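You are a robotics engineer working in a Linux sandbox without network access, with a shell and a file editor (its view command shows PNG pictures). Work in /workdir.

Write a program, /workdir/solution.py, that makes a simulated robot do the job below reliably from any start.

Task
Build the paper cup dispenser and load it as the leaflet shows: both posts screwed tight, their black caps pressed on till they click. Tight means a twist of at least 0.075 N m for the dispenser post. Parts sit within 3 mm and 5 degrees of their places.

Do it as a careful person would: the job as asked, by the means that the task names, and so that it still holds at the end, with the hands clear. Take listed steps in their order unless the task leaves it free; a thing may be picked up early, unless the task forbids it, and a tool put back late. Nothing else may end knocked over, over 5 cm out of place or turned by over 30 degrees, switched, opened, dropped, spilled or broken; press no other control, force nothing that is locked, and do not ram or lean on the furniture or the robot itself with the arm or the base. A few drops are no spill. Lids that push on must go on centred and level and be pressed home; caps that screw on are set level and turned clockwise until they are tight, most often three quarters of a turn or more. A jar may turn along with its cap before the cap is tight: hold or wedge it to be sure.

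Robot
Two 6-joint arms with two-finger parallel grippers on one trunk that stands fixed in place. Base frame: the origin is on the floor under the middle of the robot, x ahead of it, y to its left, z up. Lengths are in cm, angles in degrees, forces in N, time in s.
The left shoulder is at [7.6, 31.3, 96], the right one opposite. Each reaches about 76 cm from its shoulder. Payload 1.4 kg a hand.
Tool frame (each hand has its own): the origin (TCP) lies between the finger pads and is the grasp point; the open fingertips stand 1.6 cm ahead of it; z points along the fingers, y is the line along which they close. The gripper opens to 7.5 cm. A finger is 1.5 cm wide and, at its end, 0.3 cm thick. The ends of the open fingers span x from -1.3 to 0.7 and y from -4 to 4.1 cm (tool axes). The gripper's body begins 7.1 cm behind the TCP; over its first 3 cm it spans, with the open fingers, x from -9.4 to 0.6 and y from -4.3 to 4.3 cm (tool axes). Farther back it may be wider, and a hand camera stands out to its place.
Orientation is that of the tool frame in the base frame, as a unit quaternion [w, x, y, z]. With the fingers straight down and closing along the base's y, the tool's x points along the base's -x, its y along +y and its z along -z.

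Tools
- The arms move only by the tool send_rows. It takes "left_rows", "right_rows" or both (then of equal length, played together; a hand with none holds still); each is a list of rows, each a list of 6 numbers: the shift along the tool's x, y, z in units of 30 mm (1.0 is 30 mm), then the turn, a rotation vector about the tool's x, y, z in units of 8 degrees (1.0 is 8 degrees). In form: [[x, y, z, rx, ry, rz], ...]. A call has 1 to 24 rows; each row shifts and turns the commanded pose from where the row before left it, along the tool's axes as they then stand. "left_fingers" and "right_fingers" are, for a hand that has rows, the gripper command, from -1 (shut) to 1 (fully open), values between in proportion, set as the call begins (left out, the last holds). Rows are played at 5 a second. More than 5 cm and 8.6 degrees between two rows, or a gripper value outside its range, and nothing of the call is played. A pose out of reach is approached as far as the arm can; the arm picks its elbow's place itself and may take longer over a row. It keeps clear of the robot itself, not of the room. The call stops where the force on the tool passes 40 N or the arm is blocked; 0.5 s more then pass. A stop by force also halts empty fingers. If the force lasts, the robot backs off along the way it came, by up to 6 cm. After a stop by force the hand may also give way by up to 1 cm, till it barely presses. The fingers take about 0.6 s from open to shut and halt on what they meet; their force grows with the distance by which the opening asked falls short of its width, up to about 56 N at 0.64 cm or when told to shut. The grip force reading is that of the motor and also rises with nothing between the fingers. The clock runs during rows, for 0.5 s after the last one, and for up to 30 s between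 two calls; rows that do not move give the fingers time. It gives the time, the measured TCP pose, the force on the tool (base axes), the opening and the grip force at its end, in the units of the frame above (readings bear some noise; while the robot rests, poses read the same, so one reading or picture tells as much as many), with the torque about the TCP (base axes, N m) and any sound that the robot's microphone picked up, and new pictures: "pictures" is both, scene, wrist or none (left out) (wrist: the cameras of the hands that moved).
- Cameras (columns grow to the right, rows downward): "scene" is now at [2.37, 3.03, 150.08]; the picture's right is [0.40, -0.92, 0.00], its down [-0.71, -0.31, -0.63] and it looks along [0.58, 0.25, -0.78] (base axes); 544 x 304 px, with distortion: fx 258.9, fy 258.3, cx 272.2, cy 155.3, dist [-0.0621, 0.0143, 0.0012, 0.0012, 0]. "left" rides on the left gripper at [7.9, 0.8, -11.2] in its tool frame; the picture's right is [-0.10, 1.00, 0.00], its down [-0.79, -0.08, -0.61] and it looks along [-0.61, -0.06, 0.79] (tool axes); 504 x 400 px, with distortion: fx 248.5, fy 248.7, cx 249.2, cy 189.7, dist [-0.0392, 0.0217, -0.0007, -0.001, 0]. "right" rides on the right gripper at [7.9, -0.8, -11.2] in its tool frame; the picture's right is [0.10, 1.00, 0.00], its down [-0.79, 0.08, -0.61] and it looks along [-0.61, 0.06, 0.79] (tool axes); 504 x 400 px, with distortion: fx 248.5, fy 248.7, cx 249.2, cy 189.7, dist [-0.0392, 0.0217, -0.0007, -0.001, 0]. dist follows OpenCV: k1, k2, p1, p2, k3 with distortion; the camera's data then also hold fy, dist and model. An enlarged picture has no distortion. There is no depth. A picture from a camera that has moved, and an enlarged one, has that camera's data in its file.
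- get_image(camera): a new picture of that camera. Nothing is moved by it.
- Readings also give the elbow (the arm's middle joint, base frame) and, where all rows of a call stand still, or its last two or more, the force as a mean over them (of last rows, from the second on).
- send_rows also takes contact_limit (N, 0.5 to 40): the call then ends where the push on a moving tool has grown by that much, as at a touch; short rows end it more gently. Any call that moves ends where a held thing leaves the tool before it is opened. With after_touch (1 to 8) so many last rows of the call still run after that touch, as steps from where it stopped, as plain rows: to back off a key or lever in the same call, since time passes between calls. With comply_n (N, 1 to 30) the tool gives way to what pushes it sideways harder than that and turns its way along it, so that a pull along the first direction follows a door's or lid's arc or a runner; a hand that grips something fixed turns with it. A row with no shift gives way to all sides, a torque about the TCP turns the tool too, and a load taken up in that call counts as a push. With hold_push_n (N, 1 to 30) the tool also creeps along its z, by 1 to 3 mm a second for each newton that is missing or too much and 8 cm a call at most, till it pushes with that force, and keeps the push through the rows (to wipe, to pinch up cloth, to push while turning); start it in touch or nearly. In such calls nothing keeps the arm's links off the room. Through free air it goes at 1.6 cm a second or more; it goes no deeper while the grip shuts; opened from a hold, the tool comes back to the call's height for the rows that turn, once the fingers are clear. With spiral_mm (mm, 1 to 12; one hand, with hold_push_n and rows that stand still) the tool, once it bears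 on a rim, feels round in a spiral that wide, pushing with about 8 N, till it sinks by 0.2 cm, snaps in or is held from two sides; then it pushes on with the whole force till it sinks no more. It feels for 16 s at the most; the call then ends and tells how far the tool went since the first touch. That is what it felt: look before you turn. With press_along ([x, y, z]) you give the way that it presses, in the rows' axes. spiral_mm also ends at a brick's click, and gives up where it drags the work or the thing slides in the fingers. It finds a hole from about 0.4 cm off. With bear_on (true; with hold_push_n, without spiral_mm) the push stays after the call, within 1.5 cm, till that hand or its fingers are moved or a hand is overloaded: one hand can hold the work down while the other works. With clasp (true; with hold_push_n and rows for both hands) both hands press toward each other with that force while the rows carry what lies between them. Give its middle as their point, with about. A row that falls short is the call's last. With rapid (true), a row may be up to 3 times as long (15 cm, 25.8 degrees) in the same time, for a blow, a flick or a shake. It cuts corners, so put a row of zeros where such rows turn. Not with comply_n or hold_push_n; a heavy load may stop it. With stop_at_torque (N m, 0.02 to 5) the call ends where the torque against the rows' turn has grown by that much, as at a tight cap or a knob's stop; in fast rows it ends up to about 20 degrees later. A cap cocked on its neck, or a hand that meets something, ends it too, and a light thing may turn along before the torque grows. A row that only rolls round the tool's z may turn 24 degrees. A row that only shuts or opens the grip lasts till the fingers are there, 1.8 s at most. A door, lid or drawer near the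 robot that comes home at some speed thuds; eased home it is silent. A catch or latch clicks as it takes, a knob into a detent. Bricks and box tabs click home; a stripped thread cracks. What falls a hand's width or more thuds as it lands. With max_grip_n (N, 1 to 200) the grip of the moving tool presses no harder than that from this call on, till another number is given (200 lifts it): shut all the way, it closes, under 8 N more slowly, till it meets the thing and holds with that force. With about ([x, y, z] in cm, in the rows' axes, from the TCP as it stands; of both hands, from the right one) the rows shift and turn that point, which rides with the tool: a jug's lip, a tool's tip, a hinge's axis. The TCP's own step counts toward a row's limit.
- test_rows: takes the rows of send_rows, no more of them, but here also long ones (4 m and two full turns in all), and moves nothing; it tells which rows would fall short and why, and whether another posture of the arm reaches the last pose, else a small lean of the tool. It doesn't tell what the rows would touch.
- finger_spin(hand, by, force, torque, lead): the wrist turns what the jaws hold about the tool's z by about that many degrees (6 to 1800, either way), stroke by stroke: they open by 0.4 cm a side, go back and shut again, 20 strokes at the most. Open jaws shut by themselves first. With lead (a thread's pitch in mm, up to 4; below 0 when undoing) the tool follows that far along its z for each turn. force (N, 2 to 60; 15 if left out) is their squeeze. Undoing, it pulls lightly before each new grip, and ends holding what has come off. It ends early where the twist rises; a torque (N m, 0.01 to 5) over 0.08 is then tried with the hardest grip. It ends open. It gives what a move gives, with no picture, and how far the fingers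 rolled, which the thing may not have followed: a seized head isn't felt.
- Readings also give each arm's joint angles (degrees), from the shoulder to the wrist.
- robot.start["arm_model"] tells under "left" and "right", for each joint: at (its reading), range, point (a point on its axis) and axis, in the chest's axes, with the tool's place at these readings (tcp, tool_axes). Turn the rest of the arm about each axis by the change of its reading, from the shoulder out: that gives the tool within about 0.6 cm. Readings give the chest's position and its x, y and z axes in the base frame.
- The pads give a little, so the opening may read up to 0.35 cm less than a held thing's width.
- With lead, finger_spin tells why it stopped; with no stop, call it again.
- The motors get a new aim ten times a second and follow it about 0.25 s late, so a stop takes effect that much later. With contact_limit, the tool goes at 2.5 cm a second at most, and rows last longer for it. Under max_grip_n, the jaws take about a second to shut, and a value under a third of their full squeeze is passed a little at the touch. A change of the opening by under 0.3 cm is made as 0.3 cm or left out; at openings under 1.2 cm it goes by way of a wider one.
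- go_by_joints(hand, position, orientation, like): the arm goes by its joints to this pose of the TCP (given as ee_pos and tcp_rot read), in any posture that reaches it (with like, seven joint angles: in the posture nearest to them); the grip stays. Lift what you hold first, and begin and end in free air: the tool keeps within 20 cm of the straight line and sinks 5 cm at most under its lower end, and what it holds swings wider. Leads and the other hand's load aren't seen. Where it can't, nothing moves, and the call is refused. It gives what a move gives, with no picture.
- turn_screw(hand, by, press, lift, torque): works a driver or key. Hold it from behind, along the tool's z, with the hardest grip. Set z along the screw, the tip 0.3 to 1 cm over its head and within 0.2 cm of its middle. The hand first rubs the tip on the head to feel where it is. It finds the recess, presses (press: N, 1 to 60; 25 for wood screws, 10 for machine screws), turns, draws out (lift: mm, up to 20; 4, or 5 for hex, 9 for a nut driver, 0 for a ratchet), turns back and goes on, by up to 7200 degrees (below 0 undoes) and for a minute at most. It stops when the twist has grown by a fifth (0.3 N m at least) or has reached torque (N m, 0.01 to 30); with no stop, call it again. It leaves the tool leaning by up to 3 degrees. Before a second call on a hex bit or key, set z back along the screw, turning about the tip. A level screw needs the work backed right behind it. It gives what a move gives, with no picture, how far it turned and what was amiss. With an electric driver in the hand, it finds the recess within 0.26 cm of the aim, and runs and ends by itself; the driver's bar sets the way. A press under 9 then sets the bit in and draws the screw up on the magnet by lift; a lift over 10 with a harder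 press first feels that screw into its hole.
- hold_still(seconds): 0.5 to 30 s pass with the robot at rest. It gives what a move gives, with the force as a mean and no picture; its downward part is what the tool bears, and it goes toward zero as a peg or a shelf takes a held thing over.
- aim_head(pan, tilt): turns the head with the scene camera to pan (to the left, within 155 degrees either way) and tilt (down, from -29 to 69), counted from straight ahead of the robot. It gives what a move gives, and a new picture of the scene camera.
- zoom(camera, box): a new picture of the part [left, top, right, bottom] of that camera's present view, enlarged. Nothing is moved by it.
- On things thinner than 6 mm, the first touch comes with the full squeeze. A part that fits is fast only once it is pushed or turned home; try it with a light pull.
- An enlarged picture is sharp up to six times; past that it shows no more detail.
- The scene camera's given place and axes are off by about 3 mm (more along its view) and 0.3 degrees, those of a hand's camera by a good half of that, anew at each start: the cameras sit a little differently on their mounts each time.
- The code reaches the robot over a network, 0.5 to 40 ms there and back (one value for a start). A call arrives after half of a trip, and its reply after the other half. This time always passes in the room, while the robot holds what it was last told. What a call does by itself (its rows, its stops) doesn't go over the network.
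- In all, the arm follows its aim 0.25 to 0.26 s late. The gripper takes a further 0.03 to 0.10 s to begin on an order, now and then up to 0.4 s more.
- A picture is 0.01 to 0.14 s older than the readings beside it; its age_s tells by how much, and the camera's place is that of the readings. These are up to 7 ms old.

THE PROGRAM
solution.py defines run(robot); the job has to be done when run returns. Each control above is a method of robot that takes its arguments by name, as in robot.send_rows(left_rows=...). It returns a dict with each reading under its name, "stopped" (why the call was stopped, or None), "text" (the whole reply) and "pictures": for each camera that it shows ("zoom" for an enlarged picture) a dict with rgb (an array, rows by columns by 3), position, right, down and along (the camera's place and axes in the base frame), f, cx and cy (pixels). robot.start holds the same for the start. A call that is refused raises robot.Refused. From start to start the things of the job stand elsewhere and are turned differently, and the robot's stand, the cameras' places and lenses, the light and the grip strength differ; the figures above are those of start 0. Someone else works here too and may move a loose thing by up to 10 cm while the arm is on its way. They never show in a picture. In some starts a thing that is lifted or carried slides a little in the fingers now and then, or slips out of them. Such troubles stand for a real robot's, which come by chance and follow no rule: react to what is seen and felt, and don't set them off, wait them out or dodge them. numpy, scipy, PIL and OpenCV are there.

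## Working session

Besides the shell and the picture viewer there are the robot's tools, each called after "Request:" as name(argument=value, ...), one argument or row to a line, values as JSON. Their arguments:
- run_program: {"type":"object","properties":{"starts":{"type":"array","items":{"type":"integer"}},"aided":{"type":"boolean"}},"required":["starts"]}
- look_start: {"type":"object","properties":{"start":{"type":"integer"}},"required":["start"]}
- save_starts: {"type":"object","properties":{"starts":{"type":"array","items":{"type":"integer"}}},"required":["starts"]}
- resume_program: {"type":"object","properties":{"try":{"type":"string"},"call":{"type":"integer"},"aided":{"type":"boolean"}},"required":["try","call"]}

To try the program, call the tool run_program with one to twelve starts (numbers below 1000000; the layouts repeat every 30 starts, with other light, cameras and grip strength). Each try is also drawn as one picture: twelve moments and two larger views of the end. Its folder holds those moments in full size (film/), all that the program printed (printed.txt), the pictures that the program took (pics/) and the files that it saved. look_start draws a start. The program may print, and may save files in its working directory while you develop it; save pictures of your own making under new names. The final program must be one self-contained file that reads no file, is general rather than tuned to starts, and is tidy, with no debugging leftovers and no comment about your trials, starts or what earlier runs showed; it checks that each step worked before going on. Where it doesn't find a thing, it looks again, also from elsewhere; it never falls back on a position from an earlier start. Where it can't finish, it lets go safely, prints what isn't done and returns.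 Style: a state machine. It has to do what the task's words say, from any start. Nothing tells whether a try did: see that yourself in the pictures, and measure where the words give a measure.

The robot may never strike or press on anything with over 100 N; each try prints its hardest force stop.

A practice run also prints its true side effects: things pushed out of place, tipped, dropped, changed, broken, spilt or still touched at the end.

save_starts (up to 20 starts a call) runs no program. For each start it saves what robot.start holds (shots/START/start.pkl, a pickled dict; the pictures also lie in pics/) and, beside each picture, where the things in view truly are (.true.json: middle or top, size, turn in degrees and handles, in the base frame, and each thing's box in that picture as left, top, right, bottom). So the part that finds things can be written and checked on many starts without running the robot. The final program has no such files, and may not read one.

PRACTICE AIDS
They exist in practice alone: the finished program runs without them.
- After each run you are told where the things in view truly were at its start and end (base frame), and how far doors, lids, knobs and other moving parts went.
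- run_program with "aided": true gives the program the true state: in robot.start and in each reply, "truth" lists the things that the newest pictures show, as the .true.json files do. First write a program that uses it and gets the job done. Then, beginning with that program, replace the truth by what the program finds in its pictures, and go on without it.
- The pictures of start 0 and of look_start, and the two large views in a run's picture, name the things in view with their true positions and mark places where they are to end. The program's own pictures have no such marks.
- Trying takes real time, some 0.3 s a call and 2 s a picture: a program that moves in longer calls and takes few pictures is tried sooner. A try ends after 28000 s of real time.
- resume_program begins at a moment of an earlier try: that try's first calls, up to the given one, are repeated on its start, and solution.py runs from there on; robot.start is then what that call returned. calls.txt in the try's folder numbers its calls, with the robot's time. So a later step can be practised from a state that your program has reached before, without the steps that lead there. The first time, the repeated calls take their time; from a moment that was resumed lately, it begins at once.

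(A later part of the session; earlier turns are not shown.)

```bash
cd /workdir; cat src/30_fit.py src/35_scan.py
```

```text
# ---------------------------------------------------------------- fitting shapes to pictures

CHANNELS = np.float32([[0.58, -1.8, -1.0], [0.58, 1.8, -1.0], [0.58, 0, 2.0]])  # brightness and two hues, which bear less noise
GREENNESS = np.linalg.inv(CHANNELS) @ np.float32([-0.75, 1, -0.25])
GLASS_GREENNESS = 8.5


class Picture:
    """An undistorted picture and the body of the camera that took it."""

    def __init__(self, data, camera, blockers=()):
        self.rgb, self.f, self.centre = data['rgb'], data['f'], vec(data['cx'], data['cy']) - 0.5
        self.camera, self.blockers = camera, list(blockers)
        self.size = vec(self.rgb.shape[1], self.rgb.shape[0])
        level = max(float(np.percentile(self.rgb[::4, ::4], 75)), 40.0)
        self.smooth = cv2.GaussianBlur(np.sqrt((self.rgb.astype(np.float32) + 6) / level) * 100 @ CHANNELS, (0, 0), 0.9)
        self.noise = 0.15 + float(np.median(norm(np.diff(self.smooth[::5], axis=1), axis=2)))

    def project(self, points):
        local = apply(inverse(self.camera.pose), points)
        return local[..., :2] / np.maximum(local[..., 2:], 0.5) * self.f + self.centre

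    def ray(self, pixels):
        flat = (np.asarray(pixels, float) - self.centre) / self.f
        return np.concatenate([flat, np.ones_like(flat[..., :1])], -1) @ self.camera.pose[:3, :3].T

    def on_level(self, pixels, z):
        """Where the rays through these pixels meet the level z."""
        eye, ray = self.camera.position, self.ray(pixels)
        return eye + ray * ((z - eye[2]) / ray[..., 2:])

    def inside(self, pixels, border=3):
        return ((pixels > border) & (pixels < self.size - 1 - border)).all(-1)

    def sample(self, image, pixels):
        pixels = pixels.astype(np.float32)
        return cv2.remap(image, pixels[..., 0], pixels[..., 1], cv2.INTER_LINEAR, borderMode=cv2.BORDER_REPLICATE)


class Outline:
    """The edge points of one body that one picture should show."""

    def __init__(self, picture, body, others=(), pitch=7.0, screened=True):
        self.picture, self.body = picture, body
        place, camera = body.pose, picture.camera.pose
        eye = camera[:3, 3]
        middle = apply(place, (body.shape[0].low + body.shape[0].high) / 2)
        spacing = np.clip(pitch * norm(middle - eye) / picture.f, 0.08, 1.5)
        curves = [c for solid in body.shape for c in solid.edges(apply(inverse(place), eye), spacing)]
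        points = apply(place, np.vstack([c[0] for c in curves]))
        tangents = np.vstack([c[1] for c in curves]) @ place[:3, :3].T
        keep = np.flatnonzero(picture.inside(picture.project(points)) & ((points - eye) @ camera[:3, 2] > 2))
        keep = keep[~body.hides(points[keep], eye, -0.03)]
        for other in others:
            if other is not body:
                keep = keep[~other.hides(points[keep], eye, -0.03)]
        for other in picture.blockers if screened else ():
            keep = keep[~other.hides(points[keep], eye, 0.25)]
        self.curve = np.concatenate([np.full(len(c[0]), i) for i, c in enumerate(curves)])[keep]
        self.points, tangents = points[keep], tangents[keep]
        self.pixels = picture.project(self.points)
        along = picture.project(self.points + 0.01 * tangents / norm(tangents, axis=1)[:, None]) - self.pixels
        self.along = along / np.maximum(norm(along, axis=1), 1e-9)[:, None]
        self.across = self.along[:, ::-1] * (1, -1)
        local = apply(inverse(camera), self.points)
        self.scale = picture.f / local[:, 2]
        pull = np.c_[self.across, -(self.across * local[:, :2]).sum(1) / local[:, 2]]
        self.pull = (pull * self.scale[:, None]) @ camera[:3, :3].T

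    def __len__(self):
        return len(self.points)

    def jacobian(self, body):
        """Pixels that each point moves across its edge for a step of the body, in the body's axes."""
        sign = int(self.body.rides_on(body)) - int(self.picture.camera.rides_on(body))
        place = body.pose
        moment = np.radians(np.cross(self.points - place[:3, 3], self.pull))
        return sign * np.c_[self.pull @ place[:3, :3], moment @ place[:3, :3]]

    def crossings(self, reach):
        """The pixels at whole steps across each point."""
        return self.pixels[:, None] + np.arange(-reach, reach + 1)[:, None] * self.across[:, None]

    def strips(self, reach, shifts):
        """The colours at those pixels, for each of some shifts along the edge."""
        return np.array([self.picture.sample(self.picture.smooth, self.crossings(reach) + k * self.along[:, None]) for k in shifts])

    def contrast(self, reach):
        """Edge strength at whole pixel steps across each point."""
        strips = self.strips(reach + 1, (-2.5, 0, 2.5))
        mean = strips.mean(0)
        slope = norm(mean[:, 2:] - mean[:, :-2], axis=2) / 2
        return np.maximum(slope - norm(strips[2] - strips[0], axis=2)[:, 1:-1] / 8, 0) / self.picture.noise

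    def tinting(self, reach):
        """The same for glass, which draws the colours behind it toward its own green."""
        green = self.strips(reach + 5, (-5, -2.5, 0, 2.5, 5)).mean(0) @ GREENNESS - GLASS_GREENNESS
        fine, coarse = np.abs(ndimage.gaussian_filter1d(green, 1)), np.abs(ndimage.uniform_filter1d(green, 3))
        return 7.5 * np.maximum(fine[:, 6:-4] - fine[:, 4:-6], 0) * np.clip((coarse[:, 8:-2] - coarse[:, 2:-8]) / 0.8, 0, 1)

    def candidates(self, reach, count):
        """Offsets and weights of the strongest edges across each point."""
        slope = self.tinting(reach) if self.body.shape[0].clear else self.contrast(reach)
        slope = slope * self.picture.inside(self.crossings(reach), 1)
        left, mid, right = slope[:, :-2], slope[:, 1:-1], slope[:, 2:]
        peaks = np.where((mid > left) & (mid >= right), mid, 0)
        best = np.argsort(-peaks, axis=1)[:, :count]
        left, mid, right, peaks = (np.take_along_axis(a, best, 1) for a in (left, mid, right, peaks))
        fine = np.clip(0.5 * (right - left) / np.maximum(2 * mid - left - right, 1e-6), -0.5, 0.5)
        peaks = np.maximum(peaks - 0.7, 0)
        return best + 1 - reach + fine, peaks / (peaks + 2.0)


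def coarse_search(jacobian, start, offsets, weights, reach):
    """Looks, by sampling, for the step that puts most points on edges."""
    rng = np.random.default_rng(0)
    thin = slice(None, None, 1 + len(jacobian) // 500)
    jacobian, offsets, weights = jacobian[thin], offsets[thin], weights[thin]
    _, effect, ways = np.linalg.svd(jacobian, full_matrices=False)
    ways = ways[:max(1, (effect > 0.6 * math.sqrt(len(jacobian))).sum())]
    jacobian, start = (jacobian @ ways.T).astype(np.float32), ways @ start
    steps = np.arange(-reach, reach + 1)
    rows = np.arange(len(jacobian)) * len(steps)
    seeds, spread, blur = -start[None], 1.15, max(reach / 9, 1.5)
    for count, kept in ((4000, 24), (2400, 12), (1500, 6), (1200, 1)):
        table = (weights[..., None] * np.exp(-0.5 * ((steps - offsets[..., None]) / blur) ** 2)).max(1)
        table = table - 0.5 * table.mean(1, keepdims=True)
        table[:, [0, -1]] = 0
        trials = seeds[np.arange(count) % len(seeds)] + spread * rng.standard_normal((count, len(start)))
        trials[:len(seeds)] = seeds
        moves = np.clip(np.rint(trials.astype(np.float32) @ jacobian.T).astype(int) + reach, 0, 2 * reach)
        score = table.ravel()[moves + rows].mean(1) - 0.002 * ((trials + start) ** 2).sum(1)
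        seeds = trials[np.argsort(-score)[:kept]]
        spread, blur = spread * 0.36, max(blur * 0.62, 1.2)
    return seeds[0] @ ways


class Fit:
    """Moves the loose bodies until the edges of the parts lie on the edges in the pictures.

    root is a square root of the covariance of the loose bodies' poses, each in its own axes.
    """

    def __init__(self, pictures, parts, loose, root, others=(), search=True):
        self.pictures, self.parts, self.others = pictures, parts, list(parts) + [o for o in others if o not in parts]
        self.loose, self.root = loose, root
        self.priors = [body.local.copy() for body in loose]
        self.state = np.zeros(root.shape[1])
        self.covariance = np.eye(len(self.state))
        self.outlines, self.support = [], np.zeros(0)
        for reach in ([None] if search else []) + [9, 5]:
            self.improve(reach)

    def improve(self, reach):
        outlines = [Outline(picture, part, self.others) for picture in self.pictures for part in self.parts]
        self.outlines = outlines = [o for o in outlines if len(o) > 3]
        if not outlines:
            return
        jacobian = np.vstack([np.hstack([o.jacobian(body) for body in self.loose]) for o in outlines]) @ self.root
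        search = reach is None
        if search:
            reach = int(np.clip(2.8 * np.percentile(norm(jacobian, axis=1), 85), 9, 110))
        found = [o.candidates(reach, 3 + reach // 9) for o in outlines]
        offsets, weights = np.vstack([f[0] for f in found]), np.vstack([f[1] for f in found])
        scale = np.concatenate([o.scale for o in outlines])
        step = coarse_search(jacobian, self.state, offsets, weights, reach) if search else 0 * self.state
        floor = 0.6 + 0.012 * scale
        for width in np.geomspace(max(reach / 22, 2.5) if reach > 5 else 1.2, 0.5, 9):
            spread = np.hypot(floor, width)
            miss = offsets - (jacobian @ step)[:, None]
            share = weights * np.exp(-0.5 * (miss / spread[:, None]) ** 2)
            self.support = share.max(1)
            share /= share.sum(1, keepdims=True) + 0.12
            trust = share.sum(1) / spread ** 2 * 0.4
            normal = (jacobian.T * trust) @ jacobian + np.eye(len(step))
            push = jacobian.T @ ((share * miss).sum(1) / spread ** 2 * 0.4) - self.state - step
            step = step + np.linalg.solve(normal, push)
        self.state, self.covariance = self.state + step, np.linalg.inv(normal)
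        for body, prior, change in zip(self.loose, self.priors, (self.root @ self.state).reshape(-1, 6)):
            body.local = prior @ twist(change)

    def match(self, body=None):
        """Mean support, from 0 to 1, that the pictures give to a part's edges, and how many points show."""
        if not self.outlines:
            return 0.0, 0
        mine = np.concatenate([np.full(len(o), body in (None, o.body)) for o in self.outlines])
        return (float(self.support[mine].mean()) if mine.any() else 0.0), int(mine.sum())

    def undo(self):
        for body, prior in zip(self.loose, self.priors):
            body.local = prior


class Belief:
    """A Kalman filter over the poses of all bodies: hands, cameras and parts."""
    JITTER = vec(0.008, 0.008, 0.008, 0.03, 0.03, 0.03)

    def __init__(self):
        self.slots, self.covariance = {}, np.zeros((0, 0))

    def reset(self, body, spread):
        """Forgets what was known of a body. spread is a covariance or a list of standard deviations."""
        if body not in self.slots:
            self.slots[body] = slice(len(self.covariance), len(self.covariance) + len(spread))
            self.covariance = np.pad(self.covariance, (0, len(spread)))
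        self.scale(body, np.zeros(len(spread)))
        self.loosen(body, spread)

    def scale(self, body, factors):
        self.covariance[self.slots[body]] *= factors[:, None]
        self.covariance[:, self.slots[body]] *= factors

    def loosen(self, body, spread):
        slot = self.slots[body]
        self.covariance[slot, slot] += np.diag(np.square(spread)) if np.ndim(spread) == 1 else spread

    def mapping(self, bodies):
        out = np.zeros((len(bodies), 6, len(self.covariance)))
        for rows, body in zip(out, bodies):
            rows[:, self.slots[body]] = body.basis()
        return out.reshape(6 * len(bodies), -1)

    def fit(self, pictures, parts, others=(), search=True):
        """Fits parts to pictures. The result counts only once it is accepted."""
        seen = list(parts) + [picture.camera for picture in pictures]
        loose = [body for body in self.slots if any(s.rides_on(body) for s in seen)]
        mapping = self.mapping(loose)
        variances, ways = np.linalg.eigh(mapping @ self.covariance @ mapping.T + np.diag(np.tile(self.JITTER, len(loose)) ** 2))
        fit = Fit(pictures, parts, loose, ways * np.sqrt(variances), others, search)
        fit.gain = self.covariance @ mapping.T @ ways / np.sqrt(variances)
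        return fit

    def accept(self, fit):
        fit.undo()
        change = fit.gain @ fit.state
        self.covariance = self.covariance - fit.gain @ (np.eye(len(fit.state)) - fit.covariance) @ fit.gain.T
        for body, slot in self.slots.items():
            body.correct(change[slot])
# ---------------------------------------------------------------- finding things

Sighting = collections.namedtuple('Sighting', 'score part')
BENCH = (vec(14, -62), vec(94, 62))  # the corners of the area in which things are sought
REACH = 75  # from a shoulder, along the table
DIRECTIONS = 8
COARSE = 6  # pixels to a cell of a mask
SURE, DOUBTFUL = 0.3, 0.16  # scores of sightings


def area_grid(area, step):
    return np.stack(np.meshgrid(*[np.arange(a, b, step) for a, b in zip(*area)], [TABLE]), -1).reshape(-1, 3)


def floor_under(points, things):
    """The height of the table, or of a board or the foot, under each of some points."""
    out = np.full(len(points), TABLE)
    for thing in things:
        if thing.kind in (BOARD, FOOT):
            slab, local = thing.shape[0], apply(inverse(thing.pose), points)
            out[grid_distance(slab.grid, slab.origin, local[:, 0], local[:, 1]) < 0] = TABLE + slab.top
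    return out


def spread_of(part, axes, point, spreads):
    """A square root of the covariance of a part's pose, from spreads along some axes and about them through a point."""
    shifts = np.vstack([part.pose[:3, :3].T @ axes, np.zeros((3, 3))])
    ways = np.c_[shifts, screws(part.pose, np.tile(point, (3, 1)), axes.T)] * spreads
    ways[5] *= not part.kind.round
    return ways


def rest_spread(part, shift=None):
    """The spread of a thing that has just been sighted at rest."""
    kind = part.kind
    shift, lift = shift or 0.2 + kind.size / 70, 0.3 if kind.grasps else 0.02
    tilt = 6 if kind.round else 2 if kind.grasps or kind is LEAFLET else 0.1
    return spread_of(part, np.eye(3), part.middle, (shift, shift, lift, tilt, tilt, 3 + 30 / kind.size))


def likeness(tones, colours):
    """How well, from 0 to 1, some tones suit one of some colours."""
    misses = [(((tones - np.float32(mean)) / np.float32(spread)) ** 2).sum(-1) for mean, spread in colours]
    return 1 / (1 + 0.25 * np.min(misses, 0)) ** 2


class Scan:
    """The colours and the edges of one picture, made ready for a search."""

    def __init__(self, picture, known):
        self.picture, self.known, self.masks = picture, known, {}
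        logs = np.log(cv2.GaussianBlur(picture.rgb.astype(np.float32), (0, 0), 1.2) + 4)
        self.tones = np.stack([logs.mean(2), logs[..., 1] - logs[..., 0], logs[..., 2] - logs[..., 1]], -1)
        spots = area_grid((vec(28, -45), vec(70, 45)), 1.5)
        spots = spots[self.shows(spots, self.covered(picture.blockers))]
        on_board = floor_under(spots, [thing for thing in known if thing.kind is BOARD]) > TABLE
        self.tones -= np.median(self.values(self.tones, spots) - np.outer(on_board, GREEN[0]), 0) if len(spots) else 0
        self.scale = picture.f / (np.median(norm(spots - picture.camera.position, axis=1)) if len(spots) else 50)

    def slopes(self):
        """Edge strength, from 0 to 255, in each of some directions."""
        dx, dy = (cv2.Sobel(self.picture.smooth, -1, *order, scale=0.125 / self.picture.noise) for order in ((1, 0), (0, 1)))
        ways = [(math.cos(a), math.sin(a)) for a in np.arange(DIRECTIONS) * np.pi / DIRECTIONS]
        slopes = (np.maximum(norm(c * dx + s * dy, axis=2) - norm(c * dy - s * dx, axis=2) - 0.5, 0) for c, s in ways)
        return np.array([np.uint8(255 * slope / (slope + 1.5) + 0.5) for slope in slopes])

    def covered(self, bodies):
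        """A coarse mask of the pixels that some bodies fill."""
        picture, eye = self.picture, self.picture.camera.position
        pixels = np.stack(np.meshgrid(*[np.arange(COARSE / 2, side + COARSE / 2, COARSE) for side in picture.size]), -1)
        for body in bodies:
            if body not in self.masks:
                self.masks[body] = body.hides(eye + 150 * picture.ray(pixels.reshape(-1, 2)), eye, 0.1).reshape(pixels.shape[:2])
        return sum((self.masks[body] for body in bodies), np.zeros(pixels.shape[:2], np.uint8)) > 0

    def shows(self, points, mask):
        pixels = self.picture.project(points)
        out = self.picture.inside(pixels)
        columns, rows = (pixels[out] // COARSE).astype(int).T
        out[out] = ~mask[rows, columns]
        return out

    def places(self, points):
        columns, rows = np.moveaxis(np.clip(self.picture.project(points) + 0.5, 0, self.picture.size - 1).astype(int), -1, 0)
        return rows, columns

    def values(self, image, points):
        return image[self.places(points)]

    def prepare(self, kind):
        """Gets ready for one kind. The hands, the known parts and the rims of boards and foot are masked."""
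        self.mask = self.covered(self.picture.blockers + [thing for thing in self.known if thing.kind.grasps])
        self.free = cv2.resize(np.uint8(~self.mask), None, fx=COARSE, fy=COARSE, interpolation=cv2.INTER_NEAREST)
        for thing in self.known:
            if thing.kind in (BOARD, FOOT):
                for pixel in Outline(self.picture, thing, pitch=2, screened=False).pixels:
                    cv2.circle(self.free, np.rint(pixel).astype(int).tolist(), 3, 0, -1)
        self.blur = int(0.5 * kind.step * self.scale) * 2 + 3
        self.colours = likeness(self.tones, kind.colours)
        slopes = self.slopes * self.free[:self.tones.shape[0], :self.tones.shape[1]]
        self.edges = np.array([cv2.dilate(layer, np.ones((self.blur, self.blur))) for layer in slopes])
        self.hints = cv2.blur(self.colours * cv2.blur(self.edges.max(0), (2 * self.blur,) * 2) / 255, (self.blur,) * 2)
        self.clutter = cv2.blur(self.edges.mean(0, np.float32), (5 * self.blur,) * 2)

    def colour(self, part):
        """How well a part's colour suits it and stands out from what is around it, and the share of it that shows."""
        core = apply(part.pose, part.kind.core)
        shown = self.shows(core, self.mask)
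        if not shown.any():
            return 0, 0
        corners, ways = self.picture.project(apply(part.pose, part.shape[0].corners)), circle(0, 0, 1, count=20)
        around = corners[(corners @ ways.T).argmax(0)] + ways * 0.6 * self.picture.f / norm(part.middle - self.picture.camera.position)
        inside, spread = self.values(self.tones, core[shown]), np.multiply(part.kind.colours[0][1], 0.4)
        blends = likeness(self.picture.sample(self.tones, around[None]), [(np.median(inside, 0), spread)]).mean()
        return likeness(inside, part.kind.colours).mean() * max(1 - 1.3 * blends, 0.03), shown.mean()

    def edginess(self, part, shifts):
        """The strength of the edges along a part's outline, for each of some shifts of it and each point that shows."""
        outline = Outline(self.picture, part, pitch=max(part.kind.size * self.scale / 18, 3), screened=False)
        ways = np.rint(np.arctan2(outline.across[:, 1], outline.across[:, 0]) * DIRECTIONS / np.pi).astype(int) % DIRECTIONS
        shown = self.shows(outline.points, self.mask) if len(shifts) == 1 else slice(None)
        places = self.places(outline.points[shown] + shifts[:, None])
        return (self.edges[(ways[shown], *places)] - 0.6 * self.clutter[places]) / 255

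    def guesses(self, kind, spots):
        """Parts, resting on some of the spots, that suit both colours and edges, the best first."""
        spots, out = spots[self.picture.inside(self.picture.project(spots))], []
        reach = int(0.5 * kind.size * self.scale) | 1
        hints = cv2.dilate(self.hints, np.ones((reach, reach)))
        for rest in kind.rests:
            likely = spots[self.values(hints, spots + apply(rest, (0, 0, kind.height / 2))) > 0.2]
            blocks = np.floor(likely[:, :2] / max(kind.size, 10)) @ (1, 100)
            for block, yaw in itertools.product(np.unique(blocks), kind.yaws(rest, 3 * kind.step)):
                near = likely[blocks == block]
                part, shifts = Part(kind, pose(near.mean(0), turn_z(yaw)) @ rest), near - near.mean(0)
                colour = self.values(self.colours, apply(part.pose, kind.core[:20]) + shifts[:, None]).mean(1)
                shifts, colour = shifts[colour > 0.3], colour[colour > 0.3]
                if len(shifts):
                    edges = self.edginess(part, shifts)
                    scores = edges.sum(1) / (edges.shape[1] + 4) * np.sqrt(colour)
                    out += [(scores[k], Part(kind, shifted(part.pose, shifts[k]))) for k in np.argsort(-scores)[:3]]
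        return [part for _, part in sorted(out, key=lambda guess: -guess[0])]

    def front_edge(self, before):
        """The x of the table's front edge: the first long line across the picture, from some x toward the robot."""
        xs, ys = np.arange(before, BENCH[0][0], -0.1), np.linspace(-35, 35, 140)
        lines = np.stack(np.broadcast_arrays(xs[:, None, None] + np.linspace(-0.06, 0.06, 41)[:, None] * ys, ys, TABLE), -1)
        strength = self.values(self.slopes[DIRECTIONS // 2], lines).mean(2).max(1) / 255
        return xs[np.argmax(strength > 0.35)] if strength.max() > 0.35 else xs[-1]


class Search:
    """Looks for things at rest in some pictures that were taken at one moment, the first by the scene camera."""

    def __init__(self, pictures, known, front=BENCH[0][0], phantoms=()):
        self.pictures, self.known, self.front, self.phantoms = pictures, known, front, phantoms
        self.scans = [Scan(picture, known) for picture in pictures]

    def is_free(self, part):
        """Whether a part is on the table, before the leaflet and inside no known thing."""
        core, eye = apply(part.pose, part.kind.core), self.pictures[0].camera.position
        clashes = [thing.hides(core, eye, -0.05) if thing.kind is LEAFLET else thing.distance(core) < 0.1
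                   for thing in self.known if thing.kind is not BOARD]
        return part.middle[0] > self.front and all(clash.mean() < 0.25 for clash in clashes)

    def colour(self, part):
        """How well the colours suit a part. One that shows in a single picture of several counts less."""
        values, shares = np.transpose([scan.colour(part) for scan in self.scans])
        shown = min(shares.sum() / (0.5 * len(shares)), 1)
        return np.prod(values ** (shares / shares.sum())) * shown if shown else 0.0

    def promise(self, part):
        """A quick score of a guess, by all pictures."""
        colour = self.colour(part)
        if colour < 0.08 or not self.is_free(part):
            return 0.0
        edges = np.hstack([scan.edginess(part, np.zeros((1, 3))) for scan in self.scans])
        return edges.sum() / (edges.size + 4) * math.sqrt(colour)

    def judge(self, part):
        """Fits a part to the pictures and gives a score for the result."""
        fit, scans = Fit(self.pictures, [part], [part], rest_spread(part), self.known), dict(zip(self.pictures, self.scans))
        free = np.concatenate([[]] + [scans[o.picture].values(scans[o.picture].free, o.points) for o in fit.outlines])
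        support = fit.support @ free / (len(free) + 3) if len(free) else 0
        return support * math.sqrt(self.colour(part)) * self.is_free(part) * (1 - lean(part.pose) / 1500)

    def prepare(self, kind):
        for scan in self.scans:
            scan.prepare(kind)

    def find(self, kind):
        """The best sighting of a kind that is none of the known things."""
        spots = area_grid((vec(self.front, BENCH[0][1]), BENCH[1]), kind.step)
        if kind.grasps:
            spots = spots[cdist(spots[:, :2], [base[:2] for base in ARM_BASE.values()]).min(1) < REACH]
        spots[:, 2] = floor_under(spots, self.known)
        self.prepare(kind)
        sightings = [Sighting(0, None)]
        for scan in self.scans:
            guesses = distinct(scan.guesses(kind, spots)[:1500], 150, 0.08, 10)
            for part in distinct(sorted(guesses, key=self.promise, reverse=True), 8, 0.2, 25):
                sightings.append(Sighting(self.judge(part) * (0.5 if is_among(part, self.phantoms) else 1), part))
            best = max(sightings, key=lambda sighting: sighting.score)
            if best.score > SURE:
                break
        return best


def is_among(part, others):
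    return any(other.kind is part.kind and norm(other.middle - part.middle) < 1.5 for other in others)


def distinct(parts, count, share, angle):
    """The first so many parts that differ from those before them by a share of their size or by some angle."""
    out, middles, axes = [], np.zeros((0, 3)), np.zeros((0, 3))
    for part in parts:
        axis = part.pose[:3, 2 if part.kind.round else 0]
        alike = (norm(middles - part.middle, axis=1) < 0.3 + share * part.kind.size) & (axes @ axis > math.cos(math.radians(angle)))
        if not (alike & (np.abs(middles[:, 2] - part.middle[2]) < 0.5)).any():
            out.append(part)
            middles, axes = np.vstack([middles, part.middle]), np.vstack([axes, axis])
        if len(out) == count:
            break
    return out
```

```bash
cd /workdir; cat src/40_kinematics.py src/45_arm.py
```

```text
# ---------------------------------------------------------------- arm kinematics
# Joints, alike for both arms: swivel, shoulder, elbow, wrist pitch, wrist yaw, roll.
# All functions take single values or stacks of them.

ARM_BASE = {'left': vec(6, 30, 96), 'right': vec(6, -30, 96)}
SHOULDER_OUT, UPPER_ARM, FOREARM, WRIST_LINK, WRIST_TO_TCP = 2.0, 26.4, vec(24.5, 0, 6), 7.4, vec(-4.4, 0, -16.63)
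PLAY = 0.2
JOINT_LOW, JOINT_HIGH = vec(-100, -45, 28, -88, -88, -118), vec(100, 118, 162, 88, 88, 118)


def about(axis, angle):
    c, s = np.cos(np.radians(angle)), np.sin(np.radians(angle))
    i, j = (axis + 1) % 3, (axis + 2) % 3
    out = np.zeros(np.shape(angle) + (3, 3))
    out[..., axis, axis], out[..., i, i], out[..., j, j], out[..., i, j], out[..., j, i] = 1, c, c, -s, s
    return out


def linkage(side, q):
    """The tool's pose, and a point and the direction of each joint's axis."""
    swivel = about(2, q[..., 0])
    pitch = swivel @ about(1, q[..., 1] + q[..., 2] + q[..., 3] - 180)
    rolled = pitch @ about(0, q[..., 4]) @ about(2, q[..., 5])
    shoulder = ARM_BASE[side] + SHOULDER_OUT * swivel[..., 0]
    elbow = shoulder + UPPER_ARM * (swivel @ about(1, q[..., 1]))[..., 2]
    wrist = elbow + swivel @ about(1, q[..., 1] + q[..., 2] - 90) @ FOREARM
    cross = wrist - WRIST_LINK * pitch[..., 2]
    tool = np.zeros(q.shape[:-1] + (4, 4))
    tool[..., :3, :3], tool[..., :3, 3], tool[..., 3, 3] = rolled @ FINGERS_DOWN, cross + rolled @ WRIST_TO_TCP, 1
    points = np.stack([0 * cross + ARM_BASE[side], shoulder, elbow, wrist, cross, cross], -2)
    axes = np.stack([swivel[..., 2]] + 3 * [swivel[..., 1]] + [pitch[..., 0], rolled[..., 2]], -2)
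    return tool, points, axes


def forward(side, q):
    return linkage(side, q)[0]


def joints_for(side, tool):
    """Joint angles for a tool pose. Out of reach, the elbow's angle is far under its limit."""
    rolled = tool[..., :3, :3] @ FINGERS_DOWN
    cross = tool[..., :3, 3] - rolled @ WRIST_TO_TCP - ARM_BASE[side]
    swivel = np.degrees(np.arctan2(cross[..., 1], cross[..., 0]))
    local = about(2, -swivel) @ rolled
    yaw = -np.degrees(np.arcsin(np.clip(local[..., 1, 2], -1, 1)))
    pitch = np.arctan2(local[..., 0, 2], local[..., 2, 2])
    roll = np.degrees(np.arctan2(local[..., 1, 0], local[..., 1, 1]))
    out = np.hypot(cross[..., 0], cross[..., 1]) - SHOULDER_OUT + WRIST_LINK * np.sin(pitch)
    up = cross[..., 2] + WRIST_LINK * np.cos(pitch)
    length = norm(FOREARM)
    cosine = (out ** 2 + up ** 2 - UPPER_ARM ** 2 - length ** 2) / (2 * UPPER_ARM * length)
    bend = np.arccos(np.clip(cosine, -1, 1))
    shoulder = np.degrees(np.arctan2(out, up) - np.arctan2(length * np.sin(bend), UPPER_ARM + length * np.cos(bend)))
    elbow = np.degrees(bend + math.atan2(FOREARM[2], FOREARM[0]))
    wrist = np.degrees(pitch) + 180 - shoulder - elbow
    return np.stack([swivel, shoulder, elbow - 100 * np.maximum(cosine - 1, 0), wrist, yaw, roll], -1)


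def joint_room(q):
    """Degrees from the nearest joint limit."""
    return np.minimum(q - JOINT_LOW, JOINT_HIGH - q).min(-1)


def screws(tool, points, axes):
    """Steps of the tool, in its own axes, for a degree of turn about each of some lines."""
    return np.c_[np.radians(np.cross(axes, tool[:3, 3] - points)) @ tool[:3, :3], axes @ tool[:3, :3]].T


PALM = [box((-9.4, 0.7), (-4.3, 4.3), (-10.1, -6.5)), box((-7.6, -1.2), (-3.2, 3.2), (-20, -10))]


class Hand(Body):
    """A hand, which truly is some way from where the motors say.

    Its terms in the filter are joint offsets, sag under gravity, shifts of base and tool, the joints'
    play, and a remainder that holds only near the present posture.
    """
    LOCAL = vec(0.09, 0.09, 0.09, 0.2, 0.2, 0.2)
    SPREAD = np.r_[0.5, 1.0, 1.0, 2.0, 2.0, 1.2, 0.15, 0.15, 1.2, 1.2, 0.3, 0.3, 0.3, 0.5, 0.5, 0.5,
                   0.1, 0.1, 0.1, 0.3, 0.3, 0.3, 0.08, 0.05, 0.05, 0.05, 0.08, 0.08, LOCAL]

    def __init__(self, side, belief):
        super().__init__(side + ' hand', pose(), PALM)
        self.side, self.belief, self.terms = side, belief, np.zeros(len(self.SPREAD))
        self.q, self.play = None, np.zeros(6)
        self.terms[22] = -0.17
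        belief.reset(self, self.SPREAD)

    def basis(self, q=None, play=None):
        tool, points, axes = linkage(self.side, self.q if q is None else q)
        joints = screws(tool, points, axes)
        masses = np.vstack([points[2], points[3], apply(tool, (-4.4, 0, -12))])
        load = [np.cross(axes[j], (masses[first:] - points[j]).sum(0))[2] * 0.09
                for j, first in ((1, 0), (2, 1), (3, 2), (4, 2))]
        shifts = np.vstack([tool[:3, :3].T, np.zeros((3, 3))])
        tilts = screws(tool, np.tile(points[0], (3, 1)), np.eye(3))
        play = self.play if play is None else play
        return np.hstack([joints, joints[:, 1:5] * load, shifts, tilts, np.eye(6), joints * play, np.eye(6)])

    def correct(self, change):
        self.terms = self.terms + change
        self.local = forward(self.side, self.q) @ twist(self.basis() @ self.terms)

    def follow(self, q):
        """Takes in new joint readings. The local remainder fades as the joints move."""
        if self.q is not None and np.abs(q - self.q).max() > 0.12:
            self.play = np.clip(self.play + (q - self.q) / PLAY, -1, 1)
            kept = math.exp(-norm(q - self.q) / 40)
            factors = np.r_[np.ones(len(self.terms) - 6), np.full(6, kept)]
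            self.terms = self.terms * factors
            self.belief.scale(self, factors)
            self.belief.loosen(self, (factors < 1) * self.SPREAD * math.sqrt(max(1 - kept ** 2, 0.06)))
        self.q = q
        self.correct(0)

    def joints(self, target):
        """The joint readings at which the hand truly has this pose."""
        q, play = joints_for(self.side, target), self.play
        for _ in range(2):
            q = joints_for(self.side, target @ inverse(twist(self.basis(q, play) @ self.terms)))
            play = np.clip(self.play + (q - self.q) / PLAY, -1, 1)
        return q
# ---------------------------------------------------------------- the arms

FULL_OPENING = 7.5
ARM_GAP = 3.0  # the robot refuses to bring its arms closer
JOINT_SIGN = {'left': vec(-1, 1, 1, 1, 1, 1), 'right': vec(1, 1, 1, 1, -1, -1)}
FRICTION = vec(0.19, 0.62, 0.35, 0.2, 0.3, 0.3)  # degrees by which a moving joint trails its aim
SCATTER = vec(0.035, 0.14, 0.25, 0.09, 0.11, 0.13)
REVERSAL = vec(1.1, 1.7, 1.3, 0.8, 1.1, 1.3)  # how many times its friction a joint takes up when it turns back
STIFFNESS = np.radians(vec(80, 75, 75, 10, 10, 10))  # N m for a degree
CLOSE = vec(0.04, 0.04, 0.25, 0.9, 0.9, 0.9)  # slack in place and in turn, along and about the base's axes
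LEVER = np.radians(vec(42, 45, 35, 24, 17, 10))  # how far a degree of each joint moves the hand
CAMERA_MOUNT = {side: pose((7.9, 0.8 * sign, -11.27), turn_y(-37.6) @ turn_x(3.45 * sign) @ turn_z(90 + 4.45 * sign))
                for side, sign in (('left', 1), ('right', -1))}


FINGER = np.array([(1.6, 0, 0.17), (-1.2, -2.8, 0.66), (-4.5, -8.3, 2.0), (-6.3, -9, 2.6), (-7.3, -9, 2.3)])  # z, least x, thickness


def finger_shape(sign):
    sections = [[(x, sign * y, z) for x in (back, 0.7) for y in (0, thickness)] for z, back, thickness in FINGER]
    return [Hull(sections[0] + sections[1]), Hull(sum(sections[1:], []))]


def finger_balls():
    balls = []
    for z in (1.6, 1.1, 0.6, 0, -0.6, -1.2, -1.9, -2.7, -3.6, -4.5, -5.4, -6.3):
        back, thickness = (np.interp(-z, -FINGER[:, 0], FINGER[:, k]) for k in (1, 2))
        count = 2 + int((0.7 - back) / (0.7 if z > -2 else 1.0))
        balls += [(x, y, z, 0) for x in np.linspace(back, 0.7, count) for y in (0, thickness)]
    return np.array(balls)


def hand_balls(sign):
    """Spheres, with some margin, round the palm, the gripper's motor, the camera and its bar."""
    palm = [(x, y, -7.2, 0.85) for x in np.linspace(-8.9, 0.2, 9) for y in np.linspace(-3.8, 3.8, 8)]
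    rim = [(x, y, z, r) for x, y, z, r in np.add(palm, (0, 0, -1.1, 0)) if abs(y) > 3.7 or abs(x + 4.35) > 4.5]
    motor = [(-4.4, 0, z, 3.4) for z in np.arange(-10.5, -21, -2)]
    bar = [(x, sign * 0.06 * (x + 4.4), -12.3, 0.85) for x in np.arange(-1, 8, 0.9)]
    return np.array(palm + rim + motor + bar + [(8.9, sign * y, -12.1, 1.8) for y in (0.2, 1.4)])


def limb_balls(side, q):
    """Spheres round the wrist, the motor that stands out from it, and the forearm."""
    _, points, axes = linkage(side, q)
    elbow, wrist, cross = points[:, 2], points[:, 3], points[:, 4]
    balls = [(cross + out * axes[:, 4] + share * (wrist - cross), radius)
             for out, share, radius in ((5.2, 0, 3.5), (8, 0, 3.7), (8, 0.35, 3.7), (4.5, 0.55, 4), (0, 0.5, 4.5))]
    balls += [(wrist + share * (elbow - wrist), 5.5) for share in np.linspace(0, 1, 6)]
    return np.stack([np.c_[middle, np.full(len(q), radius)] for middle, radius in balls], 1)


FINGER_BALLS = finger_balls()


class Arm:
    """One arm. Poses given to it and read from it are true ones, as far as they are known."""

    def __init__(self, link, side):
        self.link, self.side = link, side
        self.hand = Hand(side, link.belief)
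        self.camera = Body(side + ' camera', CAMERA_MOUNT[side].copy(), parent=self.hand)
        link.belief.reset(self.camera, (0.15, 0.15, 0.2, 0.2, 0.2, 0.2))
        self.fingers = [Body('finger', pose(), finger_shape(sign), self.hand) for sign in (-1, 1)]
        self.hand_balls = hand_balls(JOINT_SIGN[side][4])
        self.body = Body(side + ' arm', pose())
        self.aim, self.lead, self.bias = None, np.zeros(6), np.zeros(6)
        self.held, self.fell_short = None, False

    @property
    def pose(self):
        return self.hand.local

    @property
    def q(self):
        return self.hand.q

    def take_readings(self, reply):
        self.opening, self.force = reply[self.side + '_gripper_width'], vec(*reply[self.side + '_wrist_force'])
        self.squeeze = reply[self.side + '_grasp_force']
        q = (vec(*reply[self.side + '_joint angles'])[[0, 1, 3, 4, 5, 6]] - (0, 0, 0, 0, 90, 0)) * JOINT_SIGN[self.side]
        tool, points, axes = linkage(self.side, q)
        shifts = tool[:3, :3] @ screws(tool, points, axes)[:3]
        miss = reply[self.side + '_ee_pos'] - tool[:3, 3]
        self.hand.follow(q + shifts.T @ np.linalg.solve(shifts @ shifts.T + 0.01 * np.eye(3), miss))
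        if self.aim is None:
            self.forget_aim()
        for finger, sign in zip(self.fingers, (-1, 1)):
            finger.local = pose((0, sign * self.opening / 2, 0))
        self.body.shape, self.space = self.shape_at(self.pose), self.space_at(self.pose)

    def shape_at(self, tool, margin=0.0):
        """The rough shape of the arm with its hand at some pose."""
        balls = self.balls(joints_for(self.side, tool[None]), self.opening)[0]
        large, small = balls[balls[:, 3] > 1], np.maximum(balls[balls[:, 3] <= 1][::3], (-np.inf,) * 3 + (0.9,))
        return [Balls(group + (0, 0, 0, margin)) for group in (large, small)]

    def space_at(self, tool):
        """The space that the other arm has to keep out of while this hand is at some pose."""
        return Body(self.body.name, pose(), self.shape_at(tool, ARM_GAP))

    def balls(self, q, opening, load=None):
        """Spheres round the arm and its load at each of some postures."""
        finger = FINGER_BALLS + (0, opening / 2, 0, 0)
        local = [finger, finger * (1, -1, 1, 1), self.hand_balls]
        if load is not None:
            local.append(np.c_[load, np.full(len(load), 0.1)])
        local, tool = np.vstack(local), forward(self.side, q)
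        middles = local[:, :3] @ tool[:, :3, :3].transpose(0, 2, 1) + tool[:, None, :3, 3]
        radii = np.broadcast_to(local[:, 3:], middles.shape[:2] + (1,))
        return np.concatenate([np.concatenate([middles, radii], -1), limb_balls(self.side, q)], 1)

    def command(self, aims, opening=None, wait=0, **options):
        """Sends the motors' aim through a list of joint angles, after some rows of waiting for the fingers."""
        rows, last = [], forward(self.side, self.aim)
        for goal in forward(self.side, np.array(aims)):
            count = math.ceil(max(np.divide(gap(last, goal), (4.9, 8.4)).max(), 1e-6))
            for target in [blend(last, goal, (k + 1) / count) for k in range(count)]:
                rows.append((untwist(inverse(last) @ target) / (3, 3, 3, 8, 8, 8)).round(6).tolist())
                last = target
        self.aim = aims[-1]
        rows = [[0, 0, 0, 0, 0, 0.02 * (-1) ** k] for k in range(wait)] + rows
        if opening is not None:
            options[self.side + '_fingers'] = float(np.clip(2 * opening / FULL_OPENING - 1, -1, 1))
        for first in range(0, len(rows), 24):
            reply = self.link.call('send_rows', **{self.side + '_rows': rows[first:first + 24]}, **options)
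            self.fell_short = any('out of reach' in key for key in reply)
            if reply['stopped']:
                self.forget_aim()
                break
            if self.fell_short:
                self.aim = self.q + self.bias + self.lead
                break
        return reply

    def forget_aim(self):
        self.aim, self.lead = self.q, np.zeros(6)

    def run(self, path, free=True, **options):
        """Moves through a list of joint angles, leading each joint by its friction."""
        before, aims = self.q, []
        for q in path:
            moving = np.abs(q - before) > 0.03
            self.lead = np.where(moving, np.sign(q - before) * FRICTION, self.lead)
            aims.append(q + self.bias + self.lead)
            before = q
        reply = self.command(aims, **options)
        if free and not reply['stopped'] and not self.fell_short:
            miss = path[-1] - self.q
            self.bias = self.bias + miss - 0.4 * np.clip(miss, -0.6, 0.6)
            drift = self.bias - 0.75 * np.clip(self.bias, -0.8, 0.8)
            self.aim, self.bias = self.aim - drift, self.bias - drift
        return reply

    def line(self, target, step=3.5, turn_step=7.5, **options):
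        """Moves the hand straight to a pose."""
        count = math.ceil(max(np.divide(gap(self.pose, target), (step, turn_step)).max(), 1e-6))
        return self.run([self.hand.joints(blend(self.pose, target, (k + 1) / count)) for k in range(count)], **options)

    def best_nudge(self, target, point, slack):
        """The joint steps that promise most, given that every joint that moves adds some scatter."""
        tool, points, axes = linkage(self.side, self.q)
        here = apply(self.pose, point)
        effect = np.c_[np.radians(np.cross(axes, here - points)), axes].T / slack[:, None]
        miss = np.r_[apply(target, point) - here, rotvec(target[:3, :3] @ self.pose[:3, :3].T)] / slack
        best, least = None, miss @ miss
        for chosen in itertools.product((False, True), repeat=6):
            if any(chosen):
                columns = effect[:, list(chosen)]
                steps = np.linalg.solve(columns.T @ columns + 0.3 * np.eye(sum(chosen)), columns.T @ miss)
                cost = norm(miss - columns @ steps) ** 2 + norm(columns * SCATTER[list(chosen)]) ** 2
                if cost < least:
                    best, least = np.zeros(6), cost
                    best[list(chosen)] = steps
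        return best, norm(miss)

    def nudge(self, steps):
        moving = steps != 0
        reverse = moving & (np.sign(steps) != np.sign(self.lead))
        self.lead = np.where(moving, np.sign(steps) * FRICTION, self.lead)
        change = min(0.85, 2.5 / np.abs(steps).max()) * steps + reverse * self.lead * REVERSAL
        self.command([self.aim + change * share for share in (0.7, 1)])

    def settle(self, target, point=(0, 0, 0), slack=CLOSE, tries=8):
        """Nudges the joints until a point of the hand is within some slack of where the target has it."""
        for _ in range(tries):
            steps, miss = self.best_nudge(target, point, slack)
            if steps is None or miss < 1:
                return True
            self.nudge(steps)
            if self.fell_short:
                break
            self.bias = np.where(steps != 0, np.clip(self.aim - self.q - self.lead, self.bias - 0.2, self.bias + 0.2), self.bias)
        return False

    def owed(self, point):
        """How far the aim lies under the hand, friction apart. It grows where the hand is held up."""
        here, aimed = forward(self.side, np.array([self.q, self.aim - self.bias - self.lead]))
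        return (apply(here, point) - apply(aimed, point))[2]

    def feed(self, target, point, slack=None, push=0.8):
        """Sinks with a point over its target and tells whether it got there. With a slack, it steers closely on the way."""
        for _ in range(40):
            height, owed = -self.miss(target, point)[2], max(self.owed(point), 0)
            if height < 0.06 or owed > push:
                break
            steps = None if slack is None else self.best_nudge(raised(target, height - 0.25), point, slack * (1.5, 1.5, 0.3, 1, 1, 1))[0]
            if steps is None:
                stride = min(0.8, height + 0.1, push + 0.4 - owed)
                self.run([self.hand.joints(raised(target, height - owed - share * stride)) for share in (0.5, 1)], free=False)
            else:
                self.nudge(steps)
            if self.fell_short:
                break
        return height < 0.06

    def flex(self, force, point):
        """How far the aim has to lead the joints for a point of the hand to push with some force."""
        _, points, axes = linkage(self.side, self.q)
        return np.cross(axes, (apply(self.pose, point) - points) / 100) @ force / STIFFNESS

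    def wiggle(self, point, force, twist_too=0.0):
        """Pushes a point of the hand sideways, round and round and ever harder, so that what it holds finds its hole."""
        share = np.linspace(0.15, 1, 22)
        turning = np.linalg.solve(screws(*linkage(self.side, self.q)), np.r_[np.cross(point, self.pose[2, :3]) * math.pi / 180, self.pose[2, :3]])
        aims = [self.aim + s * (self.flex(force * heading(50 * k), point) + twist_too * math.sin(1.3 * k) * turning) for k, s in enumerate(share)]
        return self.command(aims + [self.aim])

    def press(self, point, force):
        """Pushes straight down with a point of the hand and eases off again."""
        lead = self.flex(-force * UP, point)
        return self.command([self.aim + share * lead for share in (0.2, 0.4, 0.6, 0.8, 0.95, 1, 0.99, 1, 0.6, 0.3, 0)])

    def follow(self, q, room):
        """Moves along a route, the more slowly the less room there is."""
        q = np.vstack([joints_for(self.side, self.pose), q])
        strides = norm(np.diff(q, axis=0) * LEVER, axis=1)
        left = np.cumsum(strides[::-1])[::-1]
        pace = np.minimum(np.clip(1 + 1.6 * ndimage.minimum_filter1d(room, 3), 1, 4.5), 1.2 + 0.6 * left)
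        time = np.r_[0, np.cumsum(np.maximum(strides / pace, np.abs(np.diff(q, axis=0)).max(1) / 7.5))]
        moments = np.linspace(0, time[-1], math.ceil(time[-1] + 1e-6) + 1)[1:]
        tools = forward(self.side, np.stack([np.interp(moments, time, joint) for joint in q.T], 1))
        return self.run([self.hand.joints(tool) for tool in tools])

    def miss(self, target, point=(0, 0, 0)):
        return apply(target, point) - apply(self.pose, point)

    def open(self, width, **options):
        return self.command([self.aim], opening=width, **options)

    def grip(self, force):
        self.open(0, max_grip_n=force)

    @property
    def load(self):
        """Points on the part in hand, in the tool's axes."""
        return None if self.held is None else apply(self.held.local, self.held.kind.skin)


class Link:
    """The robot, with the newest readings handed on to the arms."""

    def __init__(self, robot):
        self.robot, self.belief, self.sounds = robot, Belief(), ''
        self.arms = {side: Arm(self, side) for side in ARM_BASE}
        self.hand_on(robot.start)
        self.lenses = {**robot.start['pictures'], **self.call('aim_head', pan=0, tilt=56)['pictures']}
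        self.head = Body('scene camera', camera_pose(self.lenses['scene']))
        self.belief.reset(self.head, (0.3, 0.3, 0.45, 0.3, 0.3, 0.3))

    def call(self, name, **arguments):
        reply = getattr(self.robot, name)(**arguments)
        self.hand_on(reply)
        self.sounds += str(reply.get('heard', ''))
        return reply

    def hand_on(self, reply):
        if 'left_ee_pos' in reply:
            for arm in self.arms.values():
                arm.take_readings(reply)

    def camera(self, name):
        return self.head if name == 'scene' else self.arms[name].camera

    def blockers(self, name):
        hands = [body for arm in self.arms.values() for body in [arm.hand] + arm.fingers]
        return hands + [arm.body for side, arm in self.arms.items() if side != name]

    def frame(self, name, points, border):
        """The middle and the size of the part of a camera's view that holds some points, and the whole view's size."""
        lens = self.lenses[name]
        full = vec(*lens['rgb'].shape[1::-1])
        if points is None:
            return full / 2, full, full
        local = apply(inverse(self.camera(name).pose), points)
        flat = local[:, :2] / np.maximum(local[:, 2:], 2)
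        square = np.minimum((flat ** 2).sum(1, keepdims=True), 2)
        pixels = flat * (1 + lens['dist'][0] * square + lens['dist'][1] * square ** 2) * lens['f'] + (lens['cx'], lens['cy'])
        pixels = np.clip(pixels, 0, full)
        return (pixels.min(0) + pixels.max(0)) / 2, np.ptp(pixels, axis=0) + 2 * border * lens['f'] / max(local[:, 2].mean(), 2), full

    def zoom(self, name, middle, size, full):
        middle = np.clip(middle, size / 2, full - size / 2)
        return self.call('zoom', camera=name, box=np.r_[middle - size / 2, middle + size / 2].tolist())['pictures']['zoom']

    def picture(self, name, points=None):
        """A picture from a camera: the whole view, or enlarged to some points."""
        middle, span, full = self.frame(name, points, 1.0)
        data = self.zoom(name, middle, full * np.clip((span / full).max(), 1 / 6, 1), full)
        return Picture(data, self.camera(name), self.blockers(name))

    def panorama(self, name, points, columns):
        """A sharp picture of some points, put together from enlarged ones."""
        middle, span, full = self.frame(name, points, 0)
        counts = vec(columns, math.ceil(columns * span[1] / span[0] - 0.1))
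        pitch = span / counts
        places = itertools.product(*[np.arange(count) - (count - 1) / 2 for count in counts])
        tiles = [self.zoom(name, middle + place * pitch, np.minimum(pitch + 14, full), full) for place in places]
        return Picture(stitched(tiles), self.camera(name), self.blockers(name))


def stitched(tiles):
    """One picture from some that share their camera's place and axes."""
    f = max(tile['f'] for tile in tiles)
    starts = [-vec(tile['cx'], tile['cy']) * f / tile['f'] for tile in tiles]
    ends = [start + vec(*tile['rgb'].shape[1::-1]) * f / tile['f'] for start, tile in zip(starts, tiles)]
    low = np.min(starts, 0)
    size, total = (np.max(ends, 0) - low).astype(int), 0
    for start, tile in zip(starts, tiles):
        scale = f / tile['f']
        weight = 1e-3 + np.outer(*[np.minimum(np.bartlett(count) * count / 40, 1) for count in tile['rgb'].shape[:2]]) ** 2
        layers = np.dstack([tile['rgb'] * weight[..., None], weight]).astype(np.float32)
        matrix = np.c_[scale * np.eye(2), start - low + (scale - 1) / 2]
        total = total + cv2.warpAffine(layers, matrix, tuple(size), borderMode=cv2.BORDER_REPLICATE)
    return dict(rgb=np.rint(total[..., :3] / total[..., 3:]).astype(np.uint8), f=f, cx=-low[0], cy=-low[1])


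def camera_pose(data):
    u, _, v = np.linalg.svd(np.stack([data['right'], data['down'], data['along']], 1))
    return pose(data['position'], u @ v)
```

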